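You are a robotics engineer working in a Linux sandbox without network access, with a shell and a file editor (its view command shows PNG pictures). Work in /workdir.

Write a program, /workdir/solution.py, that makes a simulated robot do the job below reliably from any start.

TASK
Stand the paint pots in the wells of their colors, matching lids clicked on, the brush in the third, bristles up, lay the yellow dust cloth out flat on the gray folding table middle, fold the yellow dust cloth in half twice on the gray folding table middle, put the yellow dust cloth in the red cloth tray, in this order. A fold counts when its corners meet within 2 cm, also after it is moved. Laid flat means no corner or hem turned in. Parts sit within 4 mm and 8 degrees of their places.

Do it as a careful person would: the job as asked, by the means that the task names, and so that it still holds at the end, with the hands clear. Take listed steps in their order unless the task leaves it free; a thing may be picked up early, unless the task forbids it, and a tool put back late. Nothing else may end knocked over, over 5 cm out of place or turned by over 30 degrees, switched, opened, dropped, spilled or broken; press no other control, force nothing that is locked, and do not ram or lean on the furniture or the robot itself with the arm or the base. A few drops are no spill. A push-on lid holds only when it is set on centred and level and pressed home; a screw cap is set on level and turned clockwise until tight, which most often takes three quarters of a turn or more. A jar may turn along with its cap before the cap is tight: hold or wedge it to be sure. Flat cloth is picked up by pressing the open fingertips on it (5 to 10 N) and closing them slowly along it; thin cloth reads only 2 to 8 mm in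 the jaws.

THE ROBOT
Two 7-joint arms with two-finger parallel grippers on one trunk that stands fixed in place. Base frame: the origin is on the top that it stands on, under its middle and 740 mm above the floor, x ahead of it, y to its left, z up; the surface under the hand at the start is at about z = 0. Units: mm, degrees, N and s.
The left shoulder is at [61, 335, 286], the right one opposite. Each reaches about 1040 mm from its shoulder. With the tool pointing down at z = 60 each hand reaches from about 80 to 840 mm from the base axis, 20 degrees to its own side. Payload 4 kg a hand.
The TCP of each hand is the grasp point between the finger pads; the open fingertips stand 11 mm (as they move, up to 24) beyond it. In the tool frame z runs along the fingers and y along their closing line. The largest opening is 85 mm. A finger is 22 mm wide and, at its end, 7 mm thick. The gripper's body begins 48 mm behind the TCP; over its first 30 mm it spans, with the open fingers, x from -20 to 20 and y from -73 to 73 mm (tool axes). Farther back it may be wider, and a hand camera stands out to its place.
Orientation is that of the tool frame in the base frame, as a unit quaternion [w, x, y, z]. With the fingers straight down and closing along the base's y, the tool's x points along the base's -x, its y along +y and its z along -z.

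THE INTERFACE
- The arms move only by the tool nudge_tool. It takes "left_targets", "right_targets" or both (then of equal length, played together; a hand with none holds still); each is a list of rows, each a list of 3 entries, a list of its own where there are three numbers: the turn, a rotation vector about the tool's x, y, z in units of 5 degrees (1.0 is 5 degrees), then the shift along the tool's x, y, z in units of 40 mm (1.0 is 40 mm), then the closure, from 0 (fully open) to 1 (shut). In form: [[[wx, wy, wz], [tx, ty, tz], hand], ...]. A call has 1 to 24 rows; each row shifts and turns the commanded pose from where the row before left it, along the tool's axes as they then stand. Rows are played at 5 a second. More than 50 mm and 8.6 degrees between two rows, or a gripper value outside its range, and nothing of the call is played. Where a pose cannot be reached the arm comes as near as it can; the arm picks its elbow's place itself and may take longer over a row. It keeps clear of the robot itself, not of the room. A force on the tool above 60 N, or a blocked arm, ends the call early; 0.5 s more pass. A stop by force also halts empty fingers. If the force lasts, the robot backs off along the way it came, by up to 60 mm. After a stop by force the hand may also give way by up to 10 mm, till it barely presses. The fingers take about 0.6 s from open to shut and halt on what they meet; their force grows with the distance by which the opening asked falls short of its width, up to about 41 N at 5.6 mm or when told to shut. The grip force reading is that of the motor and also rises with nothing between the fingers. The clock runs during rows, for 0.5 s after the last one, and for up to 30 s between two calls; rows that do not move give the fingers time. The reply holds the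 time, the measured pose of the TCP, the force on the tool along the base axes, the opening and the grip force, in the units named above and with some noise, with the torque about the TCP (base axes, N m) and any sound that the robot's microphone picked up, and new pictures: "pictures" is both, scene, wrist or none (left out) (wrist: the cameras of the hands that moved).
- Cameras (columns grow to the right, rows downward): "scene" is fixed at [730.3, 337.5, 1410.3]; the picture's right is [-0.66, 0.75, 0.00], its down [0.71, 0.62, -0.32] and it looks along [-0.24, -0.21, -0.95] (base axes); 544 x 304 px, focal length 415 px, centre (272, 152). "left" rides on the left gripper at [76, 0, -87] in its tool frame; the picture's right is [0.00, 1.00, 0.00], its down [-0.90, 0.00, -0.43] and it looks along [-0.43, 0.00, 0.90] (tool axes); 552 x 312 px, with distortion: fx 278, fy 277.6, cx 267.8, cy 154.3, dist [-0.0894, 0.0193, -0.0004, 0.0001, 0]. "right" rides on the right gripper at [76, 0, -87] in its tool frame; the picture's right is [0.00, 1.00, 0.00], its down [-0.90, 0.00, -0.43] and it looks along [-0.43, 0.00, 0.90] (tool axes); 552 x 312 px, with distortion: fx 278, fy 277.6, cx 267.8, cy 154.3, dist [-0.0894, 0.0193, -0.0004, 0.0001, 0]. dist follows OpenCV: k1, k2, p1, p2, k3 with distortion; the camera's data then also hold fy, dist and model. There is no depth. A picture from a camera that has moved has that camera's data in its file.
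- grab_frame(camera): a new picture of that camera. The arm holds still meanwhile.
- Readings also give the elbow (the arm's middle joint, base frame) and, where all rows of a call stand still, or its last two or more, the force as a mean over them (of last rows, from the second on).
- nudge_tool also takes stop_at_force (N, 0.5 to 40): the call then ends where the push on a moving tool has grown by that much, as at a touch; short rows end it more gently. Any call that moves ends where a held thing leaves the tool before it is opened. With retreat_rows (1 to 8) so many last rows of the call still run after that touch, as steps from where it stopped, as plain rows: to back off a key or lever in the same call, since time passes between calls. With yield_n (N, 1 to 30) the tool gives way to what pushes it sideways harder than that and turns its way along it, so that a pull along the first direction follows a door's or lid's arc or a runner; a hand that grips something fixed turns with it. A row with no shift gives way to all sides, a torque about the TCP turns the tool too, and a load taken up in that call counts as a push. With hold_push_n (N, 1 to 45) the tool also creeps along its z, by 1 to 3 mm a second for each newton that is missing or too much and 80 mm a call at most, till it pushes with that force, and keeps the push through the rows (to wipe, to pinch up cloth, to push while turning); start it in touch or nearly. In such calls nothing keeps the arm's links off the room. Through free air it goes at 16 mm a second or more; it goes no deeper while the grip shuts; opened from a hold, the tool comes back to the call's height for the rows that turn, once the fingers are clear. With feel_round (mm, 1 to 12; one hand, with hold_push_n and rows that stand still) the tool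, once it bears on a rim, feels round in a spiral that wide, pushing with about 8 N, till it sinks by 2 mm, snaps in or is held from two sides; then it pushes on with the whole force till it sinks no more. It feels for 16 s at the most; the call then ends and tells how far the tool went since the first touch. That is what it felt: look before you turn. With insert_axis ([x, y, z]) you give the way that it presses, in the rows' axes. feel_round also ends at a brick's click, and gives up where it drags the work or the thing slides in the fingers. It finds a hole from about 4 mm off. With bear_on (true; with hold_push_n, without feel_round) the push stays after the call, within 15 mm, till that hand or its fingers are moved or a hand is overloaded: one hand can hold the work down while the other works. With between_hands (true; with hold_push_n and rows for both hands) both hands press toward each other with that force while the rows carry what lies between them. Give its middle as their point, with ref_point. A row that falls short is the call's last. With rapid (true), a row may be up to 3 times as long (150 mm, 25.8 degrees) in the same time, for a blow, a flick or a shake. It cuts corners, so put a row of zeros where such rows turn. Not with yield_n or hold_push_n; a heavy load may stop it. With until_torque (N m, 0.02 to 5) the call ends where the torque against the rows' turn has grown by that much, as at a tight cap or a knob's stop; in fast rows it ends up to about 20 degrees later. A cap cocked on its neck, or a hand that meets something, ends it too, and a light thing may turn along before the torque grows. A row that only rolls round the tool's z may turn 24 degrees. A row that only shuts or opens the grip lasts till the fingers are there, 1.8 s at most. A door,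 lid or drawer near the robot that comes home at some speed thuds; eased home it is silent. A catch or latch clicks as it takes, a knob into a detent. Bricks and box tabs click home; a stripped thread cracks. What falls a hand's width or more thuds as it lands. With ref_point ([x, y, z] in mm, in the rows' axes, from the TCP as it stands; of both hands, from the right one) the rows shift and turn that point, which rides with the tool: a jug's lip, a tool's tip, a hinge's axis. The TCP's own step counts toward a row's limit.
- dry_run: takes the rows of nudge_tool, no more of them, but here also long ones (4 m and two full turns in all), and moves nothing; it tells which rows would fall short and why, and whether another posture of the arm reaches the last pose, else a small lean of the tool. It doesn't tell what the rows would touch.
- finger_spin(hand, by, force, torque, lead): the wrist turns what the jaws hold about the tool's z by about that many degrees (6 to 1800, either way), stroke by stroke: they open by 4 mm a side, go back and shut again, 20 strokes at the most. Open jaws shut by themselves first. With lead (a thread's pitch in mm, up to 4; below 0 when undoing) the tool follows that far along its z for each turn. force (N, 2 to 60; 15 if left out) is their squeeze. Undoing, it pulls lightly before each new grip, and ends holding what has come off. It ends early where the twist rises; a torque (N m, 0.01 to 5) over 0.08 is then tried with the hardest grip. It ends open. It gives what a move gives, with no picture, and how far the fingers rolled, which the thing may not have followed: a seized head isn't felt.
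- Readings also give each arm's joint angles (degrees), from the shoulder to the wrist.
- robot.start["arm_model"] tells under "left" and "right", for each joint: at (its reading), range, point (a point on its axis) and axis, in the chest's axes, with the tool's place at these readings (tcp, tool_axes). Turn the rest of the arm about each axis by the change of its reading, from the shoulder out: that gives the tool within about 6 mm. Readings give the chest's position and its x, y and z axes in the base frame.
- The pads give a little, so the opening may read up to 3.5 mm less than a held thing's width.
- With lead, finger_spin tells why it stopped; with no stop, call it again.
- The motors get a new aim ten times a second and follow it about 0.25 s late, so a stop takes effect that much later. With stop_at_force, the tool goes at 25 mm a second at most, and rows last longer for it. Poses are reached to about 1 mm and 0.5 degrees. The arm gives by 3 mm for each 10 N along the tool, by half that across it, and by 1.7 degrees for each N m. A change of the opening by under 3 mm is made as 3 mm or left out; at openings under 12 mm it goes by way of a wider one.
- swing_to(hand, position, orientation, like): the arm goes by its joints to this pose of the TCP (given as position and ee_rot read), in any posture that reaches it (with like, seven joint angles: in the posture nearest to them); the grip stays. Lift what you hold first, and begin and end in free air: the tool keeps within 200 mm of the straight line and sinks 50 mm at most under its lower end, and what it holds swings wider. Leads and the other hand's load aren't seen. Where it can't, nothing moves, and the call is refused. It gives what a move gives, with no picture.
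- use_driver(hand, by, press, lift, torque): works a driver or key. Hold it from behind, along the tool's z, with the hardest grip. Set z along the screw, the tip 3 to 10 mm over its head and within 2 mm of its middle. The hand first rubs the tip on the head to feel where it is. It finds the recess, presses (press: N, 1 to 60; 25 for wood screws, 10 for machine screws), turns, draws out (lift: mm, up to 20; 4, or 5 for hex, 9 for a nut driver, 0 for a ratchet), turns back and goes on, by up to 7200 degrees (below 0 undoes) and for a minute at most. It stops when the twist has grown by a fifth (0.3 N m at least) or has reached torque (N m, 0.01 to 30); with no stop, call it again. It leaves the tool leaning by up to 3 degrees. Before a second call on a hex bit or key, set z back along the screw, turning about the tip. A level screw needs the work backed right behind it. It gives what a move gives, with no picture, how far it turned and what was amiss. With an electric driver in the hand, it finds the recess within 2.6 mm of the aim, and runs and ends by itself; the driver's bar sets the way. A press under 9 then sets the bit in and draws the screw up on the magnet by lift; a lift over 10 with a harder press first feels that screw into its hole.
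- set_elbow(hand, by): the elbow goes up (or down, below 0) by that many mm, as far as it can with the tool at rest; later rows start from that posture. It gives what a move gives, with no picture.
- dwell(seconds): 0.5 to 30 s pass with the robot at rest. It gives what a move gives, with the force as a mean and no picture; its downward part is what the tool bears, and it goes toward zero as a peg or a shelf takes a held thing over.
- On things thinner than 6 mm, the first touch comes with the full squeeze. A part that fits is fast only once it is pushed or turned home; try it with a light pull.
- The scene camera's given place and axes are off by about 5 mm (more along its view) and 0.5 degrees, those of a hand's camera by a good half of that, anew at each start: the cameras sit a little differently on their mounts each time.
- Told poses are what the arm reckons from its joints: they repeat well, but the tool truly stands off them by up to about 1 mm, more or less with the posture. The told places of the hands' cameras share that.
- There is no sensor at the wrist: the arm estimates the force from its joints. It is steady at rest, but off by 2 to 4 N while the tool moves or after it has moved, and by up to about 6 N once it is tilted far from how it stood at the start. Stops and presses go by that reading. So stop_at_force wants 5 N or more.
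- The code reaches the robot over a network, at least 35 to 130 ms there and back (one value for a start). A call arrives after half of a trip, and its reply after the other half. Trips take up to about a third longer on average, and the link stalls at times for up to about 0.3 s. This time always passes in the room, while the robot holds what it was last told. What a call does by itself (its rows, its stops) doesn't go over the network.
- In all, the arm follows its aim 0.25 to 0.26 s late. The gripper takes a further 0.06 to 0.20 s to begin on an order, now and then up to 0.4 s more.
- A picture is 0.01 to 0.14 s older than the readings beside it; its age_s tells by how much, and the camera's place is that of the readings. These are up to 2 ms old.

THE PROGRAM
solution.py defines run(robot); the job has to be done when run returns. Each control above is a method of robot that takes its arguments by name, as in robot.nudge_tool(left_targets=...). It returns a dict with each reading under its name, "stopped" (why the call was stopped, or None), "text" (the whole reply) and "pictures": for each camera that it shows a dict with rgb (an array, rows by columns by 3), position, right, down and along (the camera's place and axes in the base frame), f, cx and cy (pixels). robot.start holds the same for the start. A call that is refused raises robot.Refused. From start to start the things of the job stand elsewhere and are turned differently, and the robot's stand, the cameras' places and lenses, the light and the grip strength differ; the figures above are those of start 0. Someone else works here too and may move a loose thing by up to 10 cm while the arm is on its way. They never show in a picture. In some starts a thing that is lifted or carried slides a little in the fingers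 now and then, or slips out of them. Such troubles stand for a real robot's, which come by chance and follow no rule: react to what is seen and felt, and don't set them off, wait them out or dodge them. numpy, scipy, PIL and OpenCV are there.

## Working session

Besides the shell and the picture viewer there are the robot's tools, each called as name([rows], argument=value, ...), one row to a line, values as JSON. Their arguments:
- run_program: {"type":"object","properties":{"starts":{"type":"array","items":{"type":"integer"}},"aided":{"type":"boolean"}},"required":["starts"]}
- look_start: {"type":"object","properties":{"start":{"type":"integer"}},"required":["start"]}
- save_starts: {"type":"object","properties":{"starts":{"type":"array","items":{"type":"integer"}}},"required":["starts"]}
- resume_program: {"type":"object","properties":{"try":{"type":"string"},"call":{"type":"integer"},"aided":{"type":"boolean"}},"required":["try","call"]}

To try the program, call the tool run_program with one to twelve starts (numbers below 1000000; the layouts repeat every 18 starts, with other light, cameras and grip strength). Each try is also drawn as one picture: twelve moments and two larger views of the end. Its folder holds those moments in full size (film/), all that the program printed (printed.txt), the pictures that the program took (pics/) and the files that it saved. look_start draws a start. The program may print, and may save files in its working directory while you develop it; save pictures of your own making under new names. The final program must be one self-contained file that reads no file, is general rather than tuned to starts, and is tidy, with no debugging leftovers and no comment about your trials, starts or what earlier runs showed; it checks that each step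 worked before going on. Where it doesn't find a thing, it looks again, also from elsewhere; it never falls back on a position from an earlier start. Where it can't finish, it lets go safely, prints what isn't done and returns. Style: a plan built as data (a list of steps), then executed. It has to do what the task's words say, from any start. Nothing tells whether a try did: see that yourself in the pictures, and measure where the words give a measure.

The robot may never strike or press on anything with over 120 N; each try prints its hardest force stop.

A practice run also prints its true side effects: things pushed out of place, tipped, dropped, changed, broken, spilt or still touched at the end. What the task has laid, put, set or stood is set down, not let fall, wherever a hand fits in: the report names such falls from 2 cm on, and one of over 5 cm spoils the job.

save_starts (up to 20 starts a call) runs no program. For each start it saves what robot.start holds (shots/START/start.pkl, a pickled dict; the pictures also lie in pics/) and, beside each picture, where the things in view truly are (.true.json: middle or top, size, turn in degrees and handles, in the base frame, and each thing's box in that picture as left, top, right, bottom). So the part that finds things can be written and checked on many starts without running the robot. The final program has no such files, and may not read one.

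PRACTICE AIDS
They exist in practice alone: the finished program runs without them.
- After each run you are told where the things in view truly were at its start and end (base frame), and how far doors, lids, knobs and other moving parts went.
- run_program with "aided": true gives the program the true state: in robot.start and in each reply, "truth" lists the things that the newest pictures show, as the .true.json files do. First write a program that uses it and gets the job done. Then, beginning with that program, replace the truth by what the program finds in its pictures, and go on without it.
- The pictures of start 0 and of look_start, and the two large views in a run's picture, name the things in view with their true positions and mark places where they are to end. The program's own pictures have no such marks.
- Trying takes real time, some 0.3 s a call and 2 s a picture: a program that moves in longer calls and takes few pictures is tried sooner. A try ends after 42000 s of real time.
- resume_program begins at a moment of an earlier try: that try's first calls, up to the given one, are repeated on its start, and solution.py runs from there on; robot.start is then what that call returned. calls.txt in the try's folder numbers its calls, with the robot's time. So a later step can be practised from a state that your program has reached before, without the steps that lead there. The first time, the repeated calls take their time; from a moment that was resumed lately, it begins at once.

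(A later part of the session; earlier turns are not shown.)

```bash
cd /workdir; cat src/h_work.py
```

```text
# ---------------------------------------------------------------- the steps with the cloth
# A folded cloth's outline is kept in one order. Folded once: an open corner, the two ends of the crease, the other open
# corner. Folded twice: the second crease's open end, the cloth's centre, the first crease's ends, the corners that meet.

HALF, QUARTER = np.array([276.0, 167.0]), np.array([168.0, 139.0])


def ordered(quad, like):
    """The corners of a four-sided figure in the order of those of a like one."""
    orders = [np.roll(quad[::step], shift, 0) for step in (1, -1) for shift in range(4)]
    return min(orders, key=lambda order: ((order - order.mean(0) - like + like.mean(0)) ** 2).sum())


class ClothWork:
    """Spreading, folding and stowing the cloth; each step ends with a look at what it has done."""
    SECOND_INSETS, SECOND_FORCE, SECOND_BIAS = ((30, 14), (36, 14), (36, 14)), 14, 3.5
    SECOND_LEAN = (-12, -24, -34, -38, -38, -38, -38)
    OVERHANG, FACE_LEAN, TRAY_LEAN = 34.0, 70.0, 25.0

    def __init__(self, scene):
        self.scene, self.body, self.handler = scene, scene.body, ClothHandler(scene)
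        self.near = None
        self.folds, self.corners, self.floor = 0, None, 0.0     # how often it is folded, and where it lies so
        self.laid, self.first_fold = None, None                 # the flight that last laid it out, and the next one
        self.shunned = []                                       # grips that have not served: place, radius, what is left of their promise
        self.awkward = []                                       # where it has lain flat but could not be folded
        self.landings = []                                      # where it has been laid in this round
        self.rounds, self.misses, self.creased = 0, 0, False
        self.random = np.random.default_rng(0)

    @property
    def leeway(self):
        """A factor on the limits of the checks: where many rounds have failed, the camera may be measuring a little off."""
        return 1 + 0.04 * np.clip(self.rounds - 5, 0, 7)

    def see(self, height, corners=None, z=2.0):
        """The cloth from above, whole if it can be had; it is sought all over the table if need be."""
        body, scene, yaw = self.body, self.scene, 0.0
        if corners is not None:
            self.near, yaw = corners.mean(0), np.clip(wrap(box_round(corners)[1] + 90, 180), -60, 60)
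        if rows_between(body.right.aim, body.rest_pose(body.right)) > 0.5:
            body.travel({body.right: body.rest_pose(body.right)})
        spots, sheet = [spot[0] for spot in SURVEY + FURTHER], None
        for attempt in range(len(spots)):
            view = scene.look(self.near, height, yaw, ahead=0.17 * height)
            try:
                sheet = Sheet(view, self.near, z=z)
            except Trouble:
                self.near, height = np.array(spots[attempt], float), 500
                continue
            self.near = sheet.centre
            if sheet.whole or attempt >= 3:
                return sheet
            height, yaw = min(height + 50, 560), (yaw, 30, -30)[attempt]
        raise Trouble("the cloth was not found")

    # ------------------------------------------------------------ spreading

    @staticmethod
    def corner_grip(corner, side, opening=40, inset=12):
        """The pinch near a corner that closes along its first or its second side."""
        along, turn = corner.sides[side], (1, -1)[side]
        angle = np.clip((corner.sides[1] - corner.sides[0]) % 360, 30, 90)
        depth = 30 + 12 / math.tan(math.radians(angle))
        return Grip(corner.xy + heading(along) * depth + heading(along + 90 * turn) * inset, along, opening, 15,
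                    slant=45 * turn, curled=corner.curled)

    def edge_hold(self, grips, span, body):
        """The hold by two points of the cloth's edge. The wider they are apart, the less hangs below them."""
        length = min(np.prod(CLOTH) / (span + 29), CLOTH[0] + 10)
        return Lay(grips, span, length - 49, 30, max(span + 27, CLOTH[1] - 30), body, nearest=230,
                   lean=(Lay.LEAN / 2, Lay.LEAN, Lay.LEAN, Lay.LEAN, -2.5, -2.5), strict=6,
                   then=lambda flight: [self.first_hold(flight.shape, flight)], after=self.staleness)

    def staleness(self, flight):
        """The cost of laying the cloth where it could not be folded, or just as it has been laid in vain."""
        awkward = sum(abs(ordered(quad, flight.shape) - flight.shape).max() < 50 for quad in self.awkward)
        repeats = sum(abs(shape - flight.shape).max() < 50 for shape in self.landings)
        return 15 * awkward + 5 * max(0, repeats - 1)

    def corner_holds(self, sheet, luck):
        """Ways to hang the cloth by a hem or by one corner, each with its promise, the most promising first."""
        holds, curled = [], sheet.curled_hems(self.laid.shape[:2] if self.laid else ())
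        hems = curled + [(worth * (0.15 if curled else 1), *hem) for worth, *hem in sheet.hems()]
        for (worth, a, b, length), sides in itertools.product(hems, ((1, 0), (0, 0), (1, 1))):
            grips, askew = [self.corner_grip(a, sides[0]), self.corner_grip(b, sides[1])], sides != (1, 0)
            holds.append((worth * 0.45 ** askew, self.edge_hold(grips, length - 29 - 18 * askew, bearing(b.xy - a.xy) + 90)))
        for corner, side in itertools.product(sheet.corners()[:6], (0, 1)):
            grip = self.corner_grip(corner, side)
            holds.append((0.005 + 0.03 * corner.trust,
                          Lay([grip], 0, math.hypot(*CLOTH) - 45, 30, 200, grip.heading + grip.slant, stray=3, nearest=280)))
        holds = [(worth * self.random.uniform(luck, 1) * math.prod(
            left for grip in hold.grips for xy, radius, left in self.shunned if apart(grip.xy, xy) < radius), hold) for worth, hold in holds]
        return sorted(holds, key=lambda pair: -pair[0])

    def spread(self, sheet, luck):
        """Lifts the cloth and lays it down anew; gives its corners as they are meant to lie, or None."""
        handler, least, flight = self.handler, math.inf, None
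        for worth, hold in self.corner_holds(sheet, luck):
            doubt = -25 * math.log(worth + 1e-9)
            if doubt + 8 > least:
                break
            option = handler.plan(hold)
            if option and doubt + option.cost < least:
                least, flight = doubt + option.cost, option
        if not flight:
            raise Trouble("no corner of the cloth can be reached")
        return self.lay(flight, 9)

    def lay(self, flight, force, thickest=math.inf):
        """Makes a flight that lays the cloth out. A hem that has been held twice running had better trail the next time."""
        grips, held = list(flight.grips.values()), self.handler.pinch(flight, force)
        missed = (held < 1.6) | (held > thickest)
        if missed.any():
            self.shunned += [(grip.xy, 15, 0.25) for grip, miss in zip(grips, missed) if miss]
            return self.handler.put_back(flight, grips[0].opening + 2)
        again = self.laid and all(min(apart(grip.xy, corner) for corner in self.laid.shape[:2]) < 70 for grip in grips)
        self.folds, self.floor, self.laid = 0, 0.0, flight
        self.handler.glide(flight)
        self.landings.append(flight.shape)
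        self.handler.set_down(flight)
        self.shunned = [(corner, 70, 0.5) for corner in flight.shape[:2] if again]
        return flight.shape

    def unfold(self, sheet, attempt):
        """Opens a fold that is not true. A small, light pinch takes the top layer alone."""
        corners, opening, force = ordered(sheet.quad(), self.corners), 36 + 2 * attempt, 7 + attempt
        if self.folds == 1 and attempt < 2:
            corners = corners[::int(np.sign(-cv2.contourArea(np.float32(corners), True)))]
            a, b, inward = corners[0], corners[3], bearing(corners[1] + corners[2] - corners[0] - corners[3])
            grips = [self.corner_grip(Corner(a + heading(inward) * 3, (inward - 90, inward)), 1, opening, 16),
                     self.corner_grip(Corner(b + heading(inward) * 3, (inward, inward + 90)), 0, opening, 16)]
            flight = self.handler.plan(self.edge_hold(grips, CLOTH[1] - 37, inward))
            if flight and flight.cost < 35:
                return self.lay(flight, force, 3.6)
        if self.folds == 1:
            place, inward = corners[[0, 3]].mean(0), unit(corners[1] - corners[0])
        else:
            place, inward = corners[0] + unit(corners[3] - corners[0]) * (70 if self.floor else 45), unit(corners[1] - corners[0])
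        grip = Grip(place + inward * ((31, 46, 38)[attempt % 3] + 8 * self.floor), bearing(inward), opening, height=2 + self.floor, slant=0.0)
        flight = self.handler.plan(Lay([grip], 0, 340, 40, 200, grip.heading, stray=3, nearest=280))
        return flight and self.lay(flight, force)

    def smooth_corners(self, sheet, limit):
        """Presses down the corners that stand up or have just been uncurled; tells whether there were any.

        A tip that lies turned under is not pressed, for that would set its crease."""
        corners, flaws, flight = sheet.quad(), sheet.strays()[1], self.laid
        wiped = [keys[-1] for hand, keys in flight.keys.items() if flight.grips[hand].curled] if flight else []
        due = [(corner, flaw) for corner, flaw in zip(corners, flaws) if flaw >= limit or any(apart(corner, p) < 70 for p in wiped)]
        if any(10.5 < flaw < 16 for flaw in flaws):
            return False
        for corner, flaw in due:
            outward, inset = unit(corner - corners.mean(0)), np.clip(flaw, 13, 20)
            self.handler.pat([corner - outward * inset], outward, sweep=max(28, 2 * flaw + 16 - inset))
        return bool(due)

    def lay_flat(self):
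        scene, shape = self.scene, self.corners if self.folds else None
        scene.heap, self.shunned, self.landings, self.rounds = [], [], [], self.rounds + 1
        self.near = scene.middle + (40, -30) if self.near is None else self.near
        scene.tray.find(scene.look(scene.tray.xy, 400, -20, ahead=60))
        for attempt in range(14):
            sheet = self.see(480, shape, 2 + self.floor)
            limits = np.add((18, 12, 8, 6) if self.creased else (7.5, 10, 7.5, 5.8), np.clip(attempt - 5, 0, 3) * 0.7)
            placed = self.handler.outside(sheet.quad()) < 0.3
            if placed and sheet.fits(CLOTH, *limits[:3] + 1.5, 33) and self.smooth_corners(sheet, limits[3]):
                sheet = self.see(480, sheet.quad())
            if placed and sheet.fits(CLOTH, *limits):
                self.first_fold = self.handler.plan(self.first_hold(sheet.quad(), self.laid))
                if self.first_fold and self.first_fold.cost < FORBIDDEN / 2:
                    return
                self.awkward.append(sheet.quad())
            if self.folds and sheet.folded and attempt < 4:
                shape = self.unfold(sheet, attempt)
            else:
                shape = self.spread(sheet, 1.0 if attempt < 2 else 0.4)
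        raise Trouble("the cloth does not come to lie flat")

    # ------------------------------------------------------------ folding

    @staticmethod
    def middle_hold(a, b, length, insets, opening, **how):
        """The hold by the two ends of a line across the middle of a cloth of this length."""
        line = unit(b - a)
        grips = [Grip(xy, bearing(line) + 90, opening, upright=7) for xy in (a + line * insets[0], b - line * insets[1])]
        return Hold(grips, apart(a, b) - sum(insets) - 2, (length - opening) / 2, opening / 2 - 4, apart(a, b), **how)

    def first_hold(self, corners, laid):
        """The hold by the middles of the long sides. The hem that the cloth was laid out by had better come underneath."""
        def second_holds(flight):
            half = flight.shape[[3, 0, 1, 2]]
            return [self.second_hold(spun(half - half.mean(0), turn) + half.mean(0) - (abs(turn) * 1.5, 0)) for turn in (0, -5, 5)]

        corners = np.roll(corners, -int(apart(corners[1], corners[2]) > apart(corners[0], corners[1])), 0)
        inset = (14, 17, 12)[self.misses % 3]
        return self.middle_hold(corners[:2].mean(0), corners[2:].mean(0), CLOTH[0], (inset, inset), 46.0, lean=(-15, -34, -38),
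                                bias=1.0, clockwise=0.12, rear=-5 * heading(laid.course) if laid else np.zeros(2), then=second_holds)

    def second_hold(self, half):
        """The hold by the middles of the open side and of the crease.

        The half that leads comes underneath and falls a little short. The bias makes up for that, and so does the way
        in which a top layer comes to lie: slightly to the left of the lower one."""
        def turn_to_edge(flight):
            corners = self.landed_quarter(flight)
            return (wrap(120 - bearing(corners[3] - corners[1])) / 110) ** 2

        a, b = half[[0, 3]].mean(0), half[1:3].mean(0)
        return self.middle_hold(a, b, CLOTH[1], self.SECOND_INSETS[self.rounds % 3], FULL_OPEN, lean=self.SECOND_LEAN,
                                bias=self.SECOND_BIAS, rear=-5 * across(unit(b - a)), after=turn_to_edge)

    @staticmethod
    def landed_quarter(flight):
        open_end = flight.part(-1)[0][0]
        first = apart(open_end, flight.shape[0]) < apart(open_end, flight.shape[1])
        return flight.shape[[0, 1, 2, 3] if first else [1, 0, 3, 2]]

    def wings(self, flight):
        """What each hand's camera sees of the pinched cloth: for the leading and the trailing side, how far it reaches."""
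        return np.array([wings(self.scene.shoot(hand), hand, flight.ahead) for hand in flight.keys])

    def fold_once(self):
        flight = self.first_fold
        held, reaches = self.handler.pinch(flight, 9), self.wings(flight)[:, :, 1]
        if held.min() < 1.9 or np.any(abs(reaches[:, 0] - reaches[:, 1]) > 16):
            self.misses += 1
            self.handler.put_back(flight, 80)
            raise Trouble("the middles of the cloth's sides could not be taken")
        self.handler.glide(flight)
        self.handler.let_go(flight)
        self.check_half(flight.shape[[3, 0, 1, 2]], 4.0)

    def check_half(self, corners, slack=0.0):
        """Looks at the cloth that is folded once: a layer that stands out makes it too long, or spoils its outline."""
        sheet = self.see(360, corners)
        self.folds, self.corners = 1, ordered(sheet.quad(), corners)
        first, _, second, open_side = side_lengths(self.corners)
        slack += 4 * (self.leeway - 1)
        if abs(open_side - HALF[0]) > 4.3 + slack or abs(first - second) > 4.5 + slack \
                or not sheet.fits(HALF, 12, 12, 3.4 + slack / 2, 6 + slack):
            raise Trouble("the first fold is not true")

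    def press_crease(self):
        a, b = self.corners[1:3]
        line, outward = unit(b - a), unit(a + b - self.corners[0] - self.corners[3])
        self.handler.pat(np.linspace(a + line * 13, b - line * 13, round(apart(a, b) / 28)) - outward * 7, outward)
        self.creased = True
        self.check_half(self.corners)

    def fold_again(self):
        """Both layers are held if the pinch at the open side is thick and neither layer stays behind on the table."""
        flight = self.handler.plan(self.second_hold(self.corners))
        if not flight:
            raise Trouble("no way to fold the cloth again")
        held, reaches = self.handler.pinch(flight, self.SECOND_FORCE), self.wings(flight)
        mostly, most = reaches[:, :, 0], reaches[:, :, 1]
        uneven = np.any(abs(np.diff(mostly) + 1) > 13) or np.any(most - mostly > 11)
        if uneven or np.any(held < (3.7, 2.6)) or held.max() > 9.5:
            self.handler.put_back(flight, FULL_OPEN)
            raise Trouble("both layers of the cloth could not be taken")
        self.handler.glide(flight)
        self.handler.let_go(flight)
        if not self.lies_folded(self.landed_quarter(flight), 10, 8, 6, 9.5):
            raise Trouble("the second fold is not true")

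    def lies_folded(self, corners, *limits):
        """Looks at the cloth that is folded twice."""
        sheet = self.see(260, corners, 3 + self.floor)
        self.folds, self.corners = 2, ordered(sheet.quad(), corners)
        return sheet.fits(QUARTER, *np.multiply(limits, self.leeway))

    # ------------------------------------------------------------ into the tray

    def slide_to_edge(self):
        """Slides the folded cloth till the corners that meet stand out over the table's left edge."""
        edge, shape = self.scene.middle[1] + HALF_TABLE[1], self.corners - self.corners[3]
        shape = spun(shape, 120 - bearing(-shape[1]))
        for short in (14, 0, 0, 0):
            goal = shape + (400, edge + self.OVERHANG - short)
            self.handler.drag(self.corners, goal)
            quad = ordered(self.see(260, goal, 3).quad(), goal)
            self.corners = spun(shape - shape[1], bearing(quad[0] - quad[1] + quad[3] - quad[2])
                                - bearing(shape[0] - shape[1] + shape[3] - shape[2])) + quad[1]
            if abs(self.corners[3, 1] - edge - self.OVERHANG) < 4:
                return
        raise Trouble("the cloth did not come to the table's edge")

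    def tray_flight(self):
        """The hand's keys from the grip on the corners that meet, over the table and down into the tray."""
        tray, corners, hand = self.scene.tray, self.corners, self.body.left
        outward = unit(corners[3] - corners[1])
        facing, edge = bearing(outward), self.scene.middle[1] + HALF_TABLE[1]
        grip = corners[3] - outward * (corners[3, 1] - edge - 11 * abs(outward[0]) - 4) / outward[1]
        drop, slant = apart(grip, corners[1]), wrap(facing - bearing(corners[3] - corners[2]))
        ways, costs = [], []
        for turn, side, hanging, landing in itertools.product(range(4), (-90, 90), (20, 32, 44), (self.TRAY_LEAN, 16)):
            yaw = tray.yaw + 90 * turn
            course = facing + wrap(yaw + slant - facing)
            ahead, slack = heading(course), (np.roll(tray.INSIDE, turn) - QUARTER) / 2
            end = tray.xy + ahead * (drop - math.hypot(*QUARTER) / 2) \
                - spun((slack - np.minimum(20, slack)) * np.sign(heading(slant)), yaw)
            rise = ((0, 4, self.FACE_LEAN), (5, 50, self.FACE_LEAN - 15), (50, 160, 40), (110, drop + 125, 20))
            glide = ((drop + 26, drop + 125, hanging), (drop + 26, drop + 50, hanging), (drop - 6, drop + 2, hanging),
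                     (drop / 2 - 16, drop / 2 + 4, (hanging + landing) / 2), (18, 38, landing), (0, 12, landing))
            ways.append([tip_pose(grip - outward * back, z, facing + side, -outward * lean) for back, z, lean in rise]
                        + [tip_pose(end - ahead * back, z, course + side, -ahead * lean) for back, z, lean in glide])
            costs.append(abs(hanging - 30) / 20 + (self.TRAY_LEAN - landing) / 2 + turn % 2)
        costs = self.body.rate({hand: np.array(ways)}) + costs
        if costs.min() >= FORBIDDEN:
            raise Trouble("no way into the tray")
        return np.array(ways[np.argmin(costs)]), outward

    def stow(self):
        body, hand, tray = self.body, self.body.left, self.scene.tray
        tray.find(self.scene.look(tray.xy, 400, -20, ahead=60))
        self.slide_to_edge()
        keys, outward = self.tray_flight()
        beside = moved(keys[0], outward * 55, opening=70)
        body.travel({hand: moved(beside, dz=135)})
        body.play_out(Path(hand).to(beside).to(moved(keys[0], opening=70), speed=70).wait(1))
        body.play_out(Path(hand).grip(14, 4).grip(0).wait(2))
        if hand.opening < 3.3:
            body.play_out(Path(hand).grip(70, 3).to(beside, speed=70).up(135))
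            raise Trouble("the fingers did not take all four layers")
        body.play_out(Path(hand).through([keys[1:3]], 110).through([keys[3:5]], 190).through([keys[5:6]], 120).wait(5))
        body.play_out(Path(hand).through([keys[6:8]], 130).through([keys[8:]], 80).wait(1))
        axes, loose = axes_of(hand.aim), moved(hand.aim, opening=32)
        loose[:3] += axes[:, 1] * np.sign(axes[2, 1]) * 14
        body.play_out(Path(hand).to(loose, rows=3).wait(2))
        body.play_out(Path(hand).to(loose - np.r_[axes[:, 2] * 45, np.zeros(4)], speed=70).up(90))
        self.floor, turn = tray.FLOOR, bearing(tip_of(keys[-1])[:2] - tip_of(keys[5])[:2]) - bearing(outward)
        if not self.lies_folded(spun(self.corners - self.corners.mean(0), turn) + tray.xy, 12, 12, 8, 16):
            raise Trouble("the cloth does not lie folded in the tray")
```

```bash
cd /workdir; cat src/g_cloth.py
```

```text
# ---------------------------------------------------------------- handling the cloth
# Most moves with the cloth are of one kind: pinch it, let it hang, glide it onto the table and let go.
# Held by two corners it spreads out. Held by the ends of its middle line it falls in half, corner on corner.

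MIDDLE_SIZE = 400.0
ROBOT_BLOCKS = [block((0, 0), (0, 0), 50, 60), block((0, 0), (42, 0), 32, 110),
                block((61, 335), (61, 335), 54, 300), block((61, -335), (61, -335), 54, 300)]


@dataclasses.dataclass
class Grip:
    """A place to pinch: the fingers close along the heading, give or take the play in degrees."""
    xy: np.ndarray
    heading: float
    opening: float
    play: float = 0.0
    height: float = 2.0
    upright: float = 12.0       # the lean that costs one
    slant: float = None         # at a corner: from the heading to the line that halves the corner
    curled: bool = False        # at a corner: whether its tip is turned under


@dataclasses.dataclass
class Hold:
    """How the cloth hangs from its grips, and how it is to lie behind them when it has landed."""
    grips: list
    span: float                 # between the hands
    drop: float                 # from the fingertips down to the hem
    lead: float                 # of the cloth ahead of the hands
    width: float
    body: float = None          # held by an edge or a corner: the heading from there into the cloth
    lean: tuple = (0.0,)        # of the fingers, in the last keys
    strict: float = 12.0        # the miss of that lean that costs one
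    rear: tuple = (0.0, 0.0)    # toward the side that had better trail, as long as the cost of its leading
    clockwise: float = 0.0      # the cost of each degree that the cloth is turned that way, which tends to skew it
    bias: float = 0.0           # of the pinches, toward the side that will trail
    stray: float = 25.0         # the cost of landing wholly outside the table's middle
    nearest: float = 0.0        # the least x that is sought for the middle of the landed cloth
    then: object = None         # from a flight to the holds that may come next, the likeliest first
    after: object = None        # from a flight to the further cost of how it leaves the cloth
    EXACT = 0                   # in so many last keys the lean has to be the wished one

    @property
    def length(self):
        return self.drop + self.lead

    @property
    def glide(self):
        """Rows of distance ahead and height of the fingertips that lay the cloth out behind them, hem first."""
        drop = self.drop
        return np.array([(0, drop + 18), (70, drop - 22), (drop / 2 + 58, drop / 2), (drop + 14, 32), (drop + 36, 18)])


class Lay(Hold):
    """A hold by an edge. Its glide ends straight down, so that the held hem lands ahead, and with a stroke onward."""
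    OVER, SLANT, BACK, PULL, LEAN, EXACT = 28.0, -4.0, 22.0, 2.8, 28.0, 2

    @property
    def length(self):
        return self.drop + self.lead + 20

    @property
    def glide(self):
        drop, end = self.drop, self.drop + 32
        return np.vstack([super().glide[:3], (drop + 10, self.OVER + 16), (end, self.OVER),
                          (end + self.SLANT, 10), (end + self.SLANT, 5), (end + 35, 5)])


@dataclasses.dataclass
class Flight:
    """A planned move: each hand's grip and its keys from the pinch on, and how the cloth lands."""
    cost: float
    hold: Hold
    grips: dict
    keys: dict
    course: float
    ahead: np.ndarray           # at the pinch: toward the side of the cloth that will lead
    shape: np.ndarray           # the landed cloth's corners, the two by the hands first

    def part(self, first, last=None):
        return [keys[first:last] for keys in self.keys.values()]


class ClothHandler:
    """Plans and makes single moves with the cloth."""

    def __init__(self, scene):
        self.scene, self.body = scene, scene.body

    # ------------------------------------------------------------ planning

    @staticmethod
    def pinch_ways(hand, grip):
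        """The ways down onto a grip, with their costs."""
        ways, costs = [], []
        for turn in (0.0, -grip.play, grip.play)[:3 if grip.play else 1]:
            for yaw in hand.yaws(grip.xy, grip.heading + 90 + turn):
                for lean in (0, -4, 4, -10, 10, -20, 20):
                    low = tip_pose(grip.xy + heading(yaw) * lean * 0.4, grip.height + abs(lean) * 0.17, yaw,
                                   heading(yaw) * lean, grip.opening)
                    ways.append([moved(low, dz=SAFE_HEIGHT), moved(low, dz=40), low])
                    costs.append((turn / 15) ** 2 + (lean / grip.upright) ** 2)
        return np.array(ways), np.array(costs)

    def pinches(self, grips, keep=3):
        """The cheapest ways to take the grips, no two alike in their wrists' turns: (cost, {hand: (grip, pose)})."""
        body, found = self.body, []
        for hands in itertools.permutations(body.hands):
            options = [self.pinch_ways(hand, grip) for hand, grip in zip(hands, grips)]
            options += [(np.array([[body.rest_pose(hands[1])] * 3]), 0.0)] * (2 - len(grips))
            trials = [Rehearsal(hand, ways, body.blocks(), steps=1) for hand, (ways, _) in zip(hands, options)]
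            costs = [trial.cost + extra for trial, (_, extra) in zip(trials, options)]
            picks = np.array(list(itertools.product(*[np.argsort(cost)[:10] for cost in costs])))
            gaps = gap_between(trials[0].balls[picks[:, 0]], COARSE_RADII, trials[1].balls[picks[:, 1]], COARSE_RADII)
            total = sum(cost[pick] for cost, pick in zip(costs, picks.T)) + 2 * tightest(gaps, 10, 45)
            seen = []
            for i in np.argsort(total):
                lows = np.array([trial.ways[pick, -1] for trial, pick in zip(trials, picks[i])])
                if total[i] < FORBIDDEN and all(abs(lows[:, 3] - other).max() > 90 for other in seen):
                    seen.append(lows[:, 3])
                    found.append((float(total[i]), dict(zip(hands, zip(grips, lows)))))
        return sorted(found, key=lambda option: option[0])[:keep]

    def ease(self, grips):
        """The cost of taking these grips."""
        return min([FORBIDDEN] + [cost for cost, _ in self.pinches(grips, 1)])

    def outside(self, corners):
        """The share of a rectangle that lies outside the table's middle."""
        u, v = (share.reshape(-1, 1) for share in np.meshgrid(*[np.linspace(0.03, 0.97, 12)] * 2))
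        points = corners[..., :1, :] + u * (corners[..., 1:2, :] - corners[..., :1, :]) \
            + v * (corners[..., 3:, :] - corners[..., :1, :])
        return np.clip((abs(points - self.scene.middle).max(-1) - MIDDLE_SIZE / 2) / 24 + 0.5, 0, 1).mean(-1)

    def room(self, points):
        """How far these places on the table are from the robot and from all that stands there."""
        tray = self.scene.tray
        beside = (abs(spun(points - tray.xy, -tray.yaw)) - (tray.LENGTH / 2, tray.WIDTH / 2)).max(-1)
        return np.minimum(plan_gap(points, np.array(ROBOT_BLOCKS + self.body.things())).min(-1), beside)

    def landings(self, hold):
        """Places to land the cloth on: rows of cost, the hands' last x and y, and their course; and the cloth's corners."""
        shifts = np.array([(x, y) for x in range(-40, 161, 20) for y in range(-120, 121, 30)], float)
        centres = np.maximum(self.scene.middle, (hold.nearest, -math.inf)) + shifts
        along, aside = np.linspace(20 - hold.glide[-1, 0], hold.lead + 6, 21), np.linspace(-0.5, 0.5, 17) * hold.width
        swept = np.array([*itertools.product(along, aside[::8]), *itertools.product(along[::10], aside)])
        rows, corners = [], []
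        for course in range(-180, 180, 15):
            ends = centres + heading(course) * (hold.length / 2 - hold.lead)
            shapes = centres[:, None] + rectangle((0, 0), course, hold.length, hold.width)
            cost = hold.stray * self.outside(shapes) + (shifts ** 2).sum(1) / 130 ** 2 \
                + 2 * squeeze(self.room(ends[:, None] + spun(swept, course)).min(1), 4, 25)
            best = np.argsort(cost)[[0, 1, 2, 4, 7, 11, 17, 25]]
            rows.append(np.c_[cost[best], ends[best], np.full(len(best), course)]), corners.append(shapes[best])
        rows, corners = np.vstack(rows), np.vstack(corners)
        return rows[rows[:, 0] < FORBIDDEN], corners[rows[:, 0] < FORBIDDEN]

    @staticmethod
    def ways(hold, taken, ends, courses):
        """For each landing, each hand's keys from the pinch to the end of the glide, and how far the cloth turns."""
        glide, places = hold.glide, np.array([grip.xy for grip, _ in taken.values()])
        centre = places.mean(0)
        line = bearing(places[0] - places[-1]) if len(places) == 2 else hold.body + 90
        if hold.body is None:
            turns = wrap(courses - line - 90, 180)
        else:
            ahead = line + 90 + 180 * (abs(wrap(line + 90 - hold.body)) < 90)
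            turns = wrap(courses - ahead)
        onward = np.array([heading(course) for course in courses])
        shares = np.r_[0, 0, 0, 0.33, 0.67, [1] * (1 + len(glide))]
        spans = np.r_[0, min(hold.span, apart(places[0], places[-1])), [hold.span] * (len(shares) - 2)]
        ways = {}
        for (hand, (grip, low)), side in zip(taken.items(), (1, -1) if len(places) == 2 else (0,)):
            half = np.array([[heading(line + turn * share) * side for share in shares] for turn in turns])
            keys = np.zeros(half.shape[:2] + (7,))
            keys[:, :, :2] = centre + (ends - onward * glide[-1, 0] - centre)[:, None] * shares[:, None] + half * spans[:, None] / 2
            keys[:, 6:, :2] += onward[:, None] * glide[:, :1]
            keys[:, 0, :2] = grip.xy
            keys[:, :, 2] = np.r_[max(min(110.0, hold.drop / 2), tip_of(low)[2]), [hold.drop + 45] * 5, glide[:, 1]]
            twist = 0.0
            if grip.slant is not None:
                twist = wrap(bearing(-heading(line) * side - heading(ahead)) - grip.heading - grip.slant)
            keys[:, :, 3] = low[3] + turns[:, None] * shares + twist * np.r_[0, 0.5, 0.5, [1] * (3 + len(glide))]
            ways[hand] = keys
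        wishes = onward[:, None] * np.r_[[0] * (len(shares) - len(hold.lean)), hold.lean][:, None]
        leans = easy_leans({hand: keys[:, :, :3].reshape(-1, 3) for hand, keys in ways.items()}, wishes.reshape(-1, 2))
        for hand, (grip, low) in taken.items():
            keys = ways[hand]
            misses, last = leans[hand].reshape(wishes.shape) - wishes, len(shares) - hold.EXACT
            misses[:, last:] *= np.maximum(0, 1 - 6 / (np.linalg.norm(misses[:, last:], axis=2, keepdims=True) + 1e-9))
            keys[:, :, 4:6] = wishes + misses
            keys[:, 0, 4:6] = (keys[:, 0, 4:6] + low[4:6]) / 2
            ways[hand] = np.concatenate([np.tile(low, (len(turns), 1, 1)), by_tips(keys)], 1)
            ways[hand][:, :2, :2] -= hold.bias * np.array([[heading(angle)] for angle in courses - turns])
        return ways, turns

    def flights(self, hold, pinches=None):
        """The flights that can be made with a hold, the easiest first."""
        pinches = pinches or self.pinches(hold.grips)
        rows, shapes = self.landings(hold) if pinches else ((), ())
        flights = []
        for cost, taken in pinches if len(rows) else ():
            ways, turns = self.ways(hold, taken, rows[:, 1:3], rows[:, 3])
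            ahead = np.array([heading(angle) for angle in rows[:, 3] - turns])
            total = cost + rows[:, 0] + (turns / 120) ** 2 + np.maximum(0, ahead @ hold.rear) - hold.clockwise * np.minimum(0, turns)
            easy, onward = np.ones(len(rows), bool), np.array([heading(course) for course in rows[:, 3]])
            for hand, keys in ways.items():
                leans = (keys[:, -len(hold.lean):, 4:6] * onward[:, None]).sum(2)
                total += (((leans - hold.lean) / hold.strict) ** 2).mean(1)
                if hold.EXACT:
                    total += 1.5 * np.maximum(leans[:, -1], 0) + np.linalg.norm(keys[:, -1, 4:6], axis=1) / 3
                azimuth = np.degrees(np.arctan2(*(keys[:, :, 1::-1] - hand.model.shoulder[1::-1]).transpose(2, 0, 1)))
                easy &= abs(keys[:, :, 3] - azimuth).max(1) < 185
            ranks = ((rows[:, 3] == rows[:, 3:]) & (total < total[:, None])).sum(1)
            picks = np.flatnonzero(easy)[np.argsort((total + 0.8 * ranks)[easy])[:52]]
            strains = self.body.rate({hand: keys[picks] for hand, keys in ways.items()}) if len(picks) else ()
            flights += [(Flight(total[i] + strain, hold, {hand: grip for hand, (grip, _) in taken.items()},
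                                {hand: keys[i] for hand, keys in ways.items()}, rows[i, 3], ahead[i], shapes[i]), strain)
                        for i, strain in zip(picks, strains)]
        flights.sort(key=lambda pair: pair[0].cost)
        for flight, strain in flights[:3] if flights and flights[0][0].cost >= FORBIDDEN else ():
            eased, flight.keys = self.body.polish(flight.keys, np.r_[[0.02] * (len(hold.glide) + 5), 0.1, 0.3])
            flight.cost += eased - strain
        return sorted((flight for flight, _ in flights if flight.cost < FORBIDDEN), key=lambda flight: flight.cost)

    def plan(self, hold):
        """The best flight for a hold, with a view to the move that is to follow it; or None."""
        tried = []
        for flight in self.flights(hold):
            if flight.cost >= min([FORBIDDEN] + [other.cost - 0.3 for other in tried]) or len(tried) == 16:
                break
            if all(abs(flight.shape - other.shape).max() > 45 for other in tried):
                flight.cost += hold.after(flight) if hold.after else 0
                if hold.then:
                    flight.cost += min(FORBIDDEN / 2, max(self.ease(following.grips) for following in hold.then(flight)))
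                tried.append(flight)
        tried.sort(key=lambda flight: flight.cost)
        best = None
        for flight in tried[:5]:
            if best and best.cost < flight.cost + 1.5:
                break
            if hold.then and flight.cost < FORBIDDEN / 2:
                following = self.flights(hold.then(flight)[0])
                flight.cost += min(following[0].cost, FORBIDDEN / 4) * 0.7 if following else FORBIDDEN / 2
            best = flight if not best or flight.cost < best.cost else best
        return best

    # ------------------------------------------------------------ moving

    def press(self, lows, force):
        """Sets the fingertips on the cloth at these poses; a hand with none keeps out of the way."""
        body = self.body
        body.travel({hand: moved(lows[hand], dz=SAFE_HEIGHT) if hand in lows else body.rest_pose(hand) for hand in body.hands})
        body.play_out(Path(*lows).to(*[moved(low, dz=14) for low in lows.values()]))
        for hand in lows:
            hand.aim = moved(hand.pose, opening=hand.aim[6])
        body.play_out(Path(*lows).to(*[moved(low, dz=1) for low in lows.values()], rows=2))
        self.bear_down(list(lows), force)

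    def bear_down(self, hands, force):
        self.body.play(Path(*hands).to(*[hand.braced(force) for hand in hands], rows=3).wait(1), hold_push_n=force)

    def slide_jaws(self, hands, openings, force, stroke=(0.0, 0.0)):
        """Opens or closes the fingers step by step while their tips stay pressed on the cloth.

        The tips reach out as they close, and the hand makes room for that a row late, so that the push never drops."""
        path, step = Path(*hands), np.array(stroke) / len(openings)
        rises = 0.6 * np.diff(tip_reach(np.r_[hands[0].aim[6], openings]))
        for opening, rise in zip(openings, rises if rises.sum() < 0 else np.r_[0.3, rises]):
            path.to(*[moved(p, step, rise, opening) for p in path.ends()])
        self.body.play(path.wait(2) if step.any() else path, hold_push_n=force)

    def rise_to(self, hands, height, speed):
        self.body.play_out(Path(*hands).to(*[moved(hand.aim, dz=height - tip_of(hand.aim)[2]) for hand in hands], speed=speed))

    def pinch(self, flight, force):
        """Pinches the cloth up and lifts it a little; gives the thickness in each of the hold's grips."""
        hands, opening = list(flight.keys), flight.hold.grips[0].opening
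        self.press({hand: keys[0] for hand, keys in flight.keys.items()}, force)
        self.slide_jaws(hands, [*np.linspace(opening, 14, max(2, round(opening / 16)))[1:], 0.0], force)
        self.rise_to(hands, 26, 60)
        return np.array([hand.opening for hand in hands])

    def put_back(self, flight, opening):
        """Undoes a pinch: the fingers draw the cloth flat again as they open."""
        hands = list(flight.keys)
        self.rise_to(hands, 4, 60)
        self.bear_down(hands, 7)
        self.slide_jaws(hands, np.linspace(14, opening, round(opening / 14)), 7)
        self.rise_to(hands, 35, 90)

    def hang(self, flight):
        """Lifts the pinched cloth and draws the hands apart, a hem till it is taut. The rest of the flight keeps that span."""
        hands, wide = list(flight.keys), [keys[3] for keys in flight.keys.values()]
        by_hem = isinstance(flight.hold, Lay)
        slack = max(-8.0 * by_hem, flight.hold.span - apart(flight.hold.grips[0].xy, flight.hold.grips[-1].xy))
        line = unit((tip_of(wide[0]) - tip_of(wide[-1]))[:2])

        def widened(by):
            return [moved(p, side * line * by / 2) for p, side in zip(wide, (1, -1))]

        def tension():
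            return float((hands[-1].force - hands[0].force)[:2] @ line / 2)

        self.body.play_out(Path(*hands).through(flight.part(1, 2), 130).through(flight.part(2, 3), 190).wait(1))
        if len(hands) < 2:
            return
        gain, idle = -min(slack, 16) * by_hem, None
        if slack + gain > 8 and self.body.play(Path(*hands).to(*widened(gain), speed=14), stop_at_force=12):
            gain = apart(*[tip_of(hand.pose) for hand in hands]) - flight.hold.span - 8
        for gain in np.arange(gain, min(gain + 37, 25), 4) if by_hem else ():
            self.body.play_out(Path(*hands).to(*widened(gain)).wait(3))
            idle = np.clip(tension(), 0, 4) if idle is None else idle
            if tension() - idle > Lay.PULL:
                break
        self.change_span(flight, gain)

    def change_span(self, flight, gain):
        """Fits the rest of a flight to the span that the cloth has allowed. With a much shorter one it is planned anew."""
        first, second = flight.part(3)
        lines = (first - second)[:, :2] / np.linalg.norm((first - second)[:, :2], axis=1, keepdims=True)
        first[:, :2] += lines * gain / 2
        second[:, :2] -= lines * gain / 2
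        if gain < -14:
            taken = {hand: (flight.grips[hand], keys[0]) for hand, keys in flight.keys.items()}
            others = self.flights(dataclasses.replace(flight.hold, span=flight.hold.span + gain), [(0.0, taken)])
            if not others:
                raise Trouble("the cloth is held too short to be laid out")
            flight.keys, flight.course, flight.shape = others[0].keys, others[0].course, others[0].shape

    def glide(self, flight):
        """Lets the pinched cloth hang, and lays it out behind the hands."""
        hands = list(flight.keys)
        self.hang(flight)
        self.body.raise_elbows(hands, 15)
        self.body.play_out(Path(*hands).through(flight.part(3, 8), 190).wait(4))
        self.body.raise_elbows(hands, 12)
        path = Path(*hands).through(flight.part(8, 10), 150)
        if any(hand.joints[1] < 0 for hand in hands):   # the upper arm passes the upright, where its elbow may stray
            self.body.play_out(path)
            self.body.raise_elbows(hands, 22)
            path = Path(*hands)
        self.body.play_out(path.through(flight.part(10, 12), 90))

    def let_go(self, flight):
        """Lets go of a crease and draws the fingers off it."""
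        path = Path(*flight.keys).grip(36, 2).wait(1)
        self.body.play_out(path.to(*[moved(p, heading(flight.course) * 40, 30) for p in path.ends()], speed=80).up(70))

    def set_down(self, flight):
        """Lands the held hem. The fingers open, pressed on it, as they stroke onward, and so draw the pinches flat.

        A curled tip is first wiped open on the table. Where the arms have no room for all this, the hem is just let go."""
        body, hands, onward = self.body, list(flight.keys), heading(flight.course)
        path, stroke = Path(*hands), onward * np.diff(flight.hold.glide[-2:, 0])
        if any(grip.curled for grip in flight.grips.values()):
            path.to(*[moved(keys[-3], -onward * Lay.BACK, -1) for keys in flight.keys.values()], speed=60)
        landed = [moved(keys[-2], dz=np.linalg.norm(keys[-2, 4:6]) * 0.17) for keys in flight.keys.values()]
        path.through(flight.part(-3, -2), 60).to(*landed, speed=60)
        if body.make_room({hand: np.vstack([rows, moved(rows[-1], stroke)]) for hand, rows in path.rows.items()}):
            body.play_out(path.wait(1))
            if body.make_room({hand: np.array([hand.aim, moved(hand.aim, stroke)]) for hand in hands}):
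                self.bear_down(hands, 9)
                self.slide_jaws(hands, np.linspace(12, 44, 5), 9, stroke)
                body.play_out(Path(*hands).up(30, speed=90).up(70))
                return
        body.play_out(Path(*hands).grip(44, 3).up(100))

    def pat(self, spots, outward, height=2.0, sweep=0.0):
        """Presses the cloth flat with the shut fingertips, spot after spot. They sweep outward so far before they press."""
        body, options = self.body, []
        for hand in body.hands:
            ways, costs = [], []
            for yaw, lean, aside in itertools.product(hand.yaws(spots[0], bearing(outward) + 90), (0, -10, 10, -20, 20), (0, -5, 5)):
                lows = [tip_pose(spot, height + abs(aside) * 0.19, yaw, outward * lean + across(outward) * aside)
                        for spot in (spots[0], spots[-1])]
                first = moved(lows[0], -outward * sweep)
                ways.append([moved(first, dz=SAFE_HEIGHT), first, *lows, moved(lows[1], dz=SAFE_HEIGHT)])
                costs.append((lean / 14) ** 2 + (aside / 4) ** 2 + abs(yaw - hand.aim[3]) / 180)
            costs = body.rate({hand: np.array(ways)}) + costs
            options.append((costs.min() + (hand is body.right), hand, ways[np.argmin(costs)]))
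        cost, hand, way = min(options, key=lambda option: option[0])
        if cost >= FORBIDDEN:
            for part in np.array_split(spots, 2) if len(spots) > 2 else ():
                self.pat(part, outward, height, sweep)
            return
        body.travel({other: way[0] if other is hand else body.rest_pose(other) for other in body.hands})
        path = Path(hand)
        for low in np.linspace(way[2], way[3], len(spots)):
            first = moved(low, -outward * sweep)
            body.play_out(path.to(moved(first, dz=26)).through([[moved(first, dz=3), moved(low, dz=3)]], 60))
            body.play(Path(hand).wait(5), hold_push_n=14)
            path = Path(hand).to(moved(low, dz=26))
        body.play_out(path.up(100))

    def drag(self, corners, goal):
        """Slides a folded cloth, with the open fingertips pressed on its middle, till its corners lie at the goal."""
        hand, start, end = self.body.left, corners.mean(0), goal.mean(0)
        diagonal = bearing(corners[3] - corners[1])
        shares, ways, costs = np.linspace(0, 1, 7), [], []
        least = wrap(bearing(goal[3] - goal[1]) - diagonal)
        for bow, late, yaw, lean, whole in itertools.product((0, 0.12, -0.1, -0.2), (0.0, 0.35), hand.yaws(start, diagonal, 45),
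                                                             (0, -8, 8, -16, 16), (least, least + 360)[:1 + (least < -90)]):
            places = start + np.outer(shares, end - start) + np.outer(np.sin(np.pi * shares ** 0.7), across(end - start) * bow)
            turns = whole * np.clip((shares - late) / 0.6, 0, 1)
            room = self.room(np.array([place + spun(corners - start, turn) for place, turn in zip(places, turns)]))
            ways.append([pose(place, 7 + abs(lean) * 0.17, yaw + turn, heading(yaw + turn) * lean, 80) for place, turn in zip(places, turns)])
            costs.append(abs(bow) * 8 + abs(lean) / 4 + late + abs(whole) / 90 + abs(wrap(yaw - diagonal - 90, 180)) / 20
                         + 3 * np.minimum(squeeze(room[1:].min(), 0, 30), 20))
        ways = by_tips(ways)
        costs = self.body.rate({hand: ways}) + costs
        if costs.min() >= FORBIDDEN:
            raise Trouble("no way to slide the cloth")
        way = ways[np.argmin(costs)]
        self.press({hand: way[0]}, 9)
        self.body.play(Path(hand).through([way[1:] + np.eye(7)[2] * (hand.aim[2] - way[0, 2])], 90).wait(1), hold_push_n=9)
        self.body.play_out(Path(hand).up(30, speed=80).up(70))
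```

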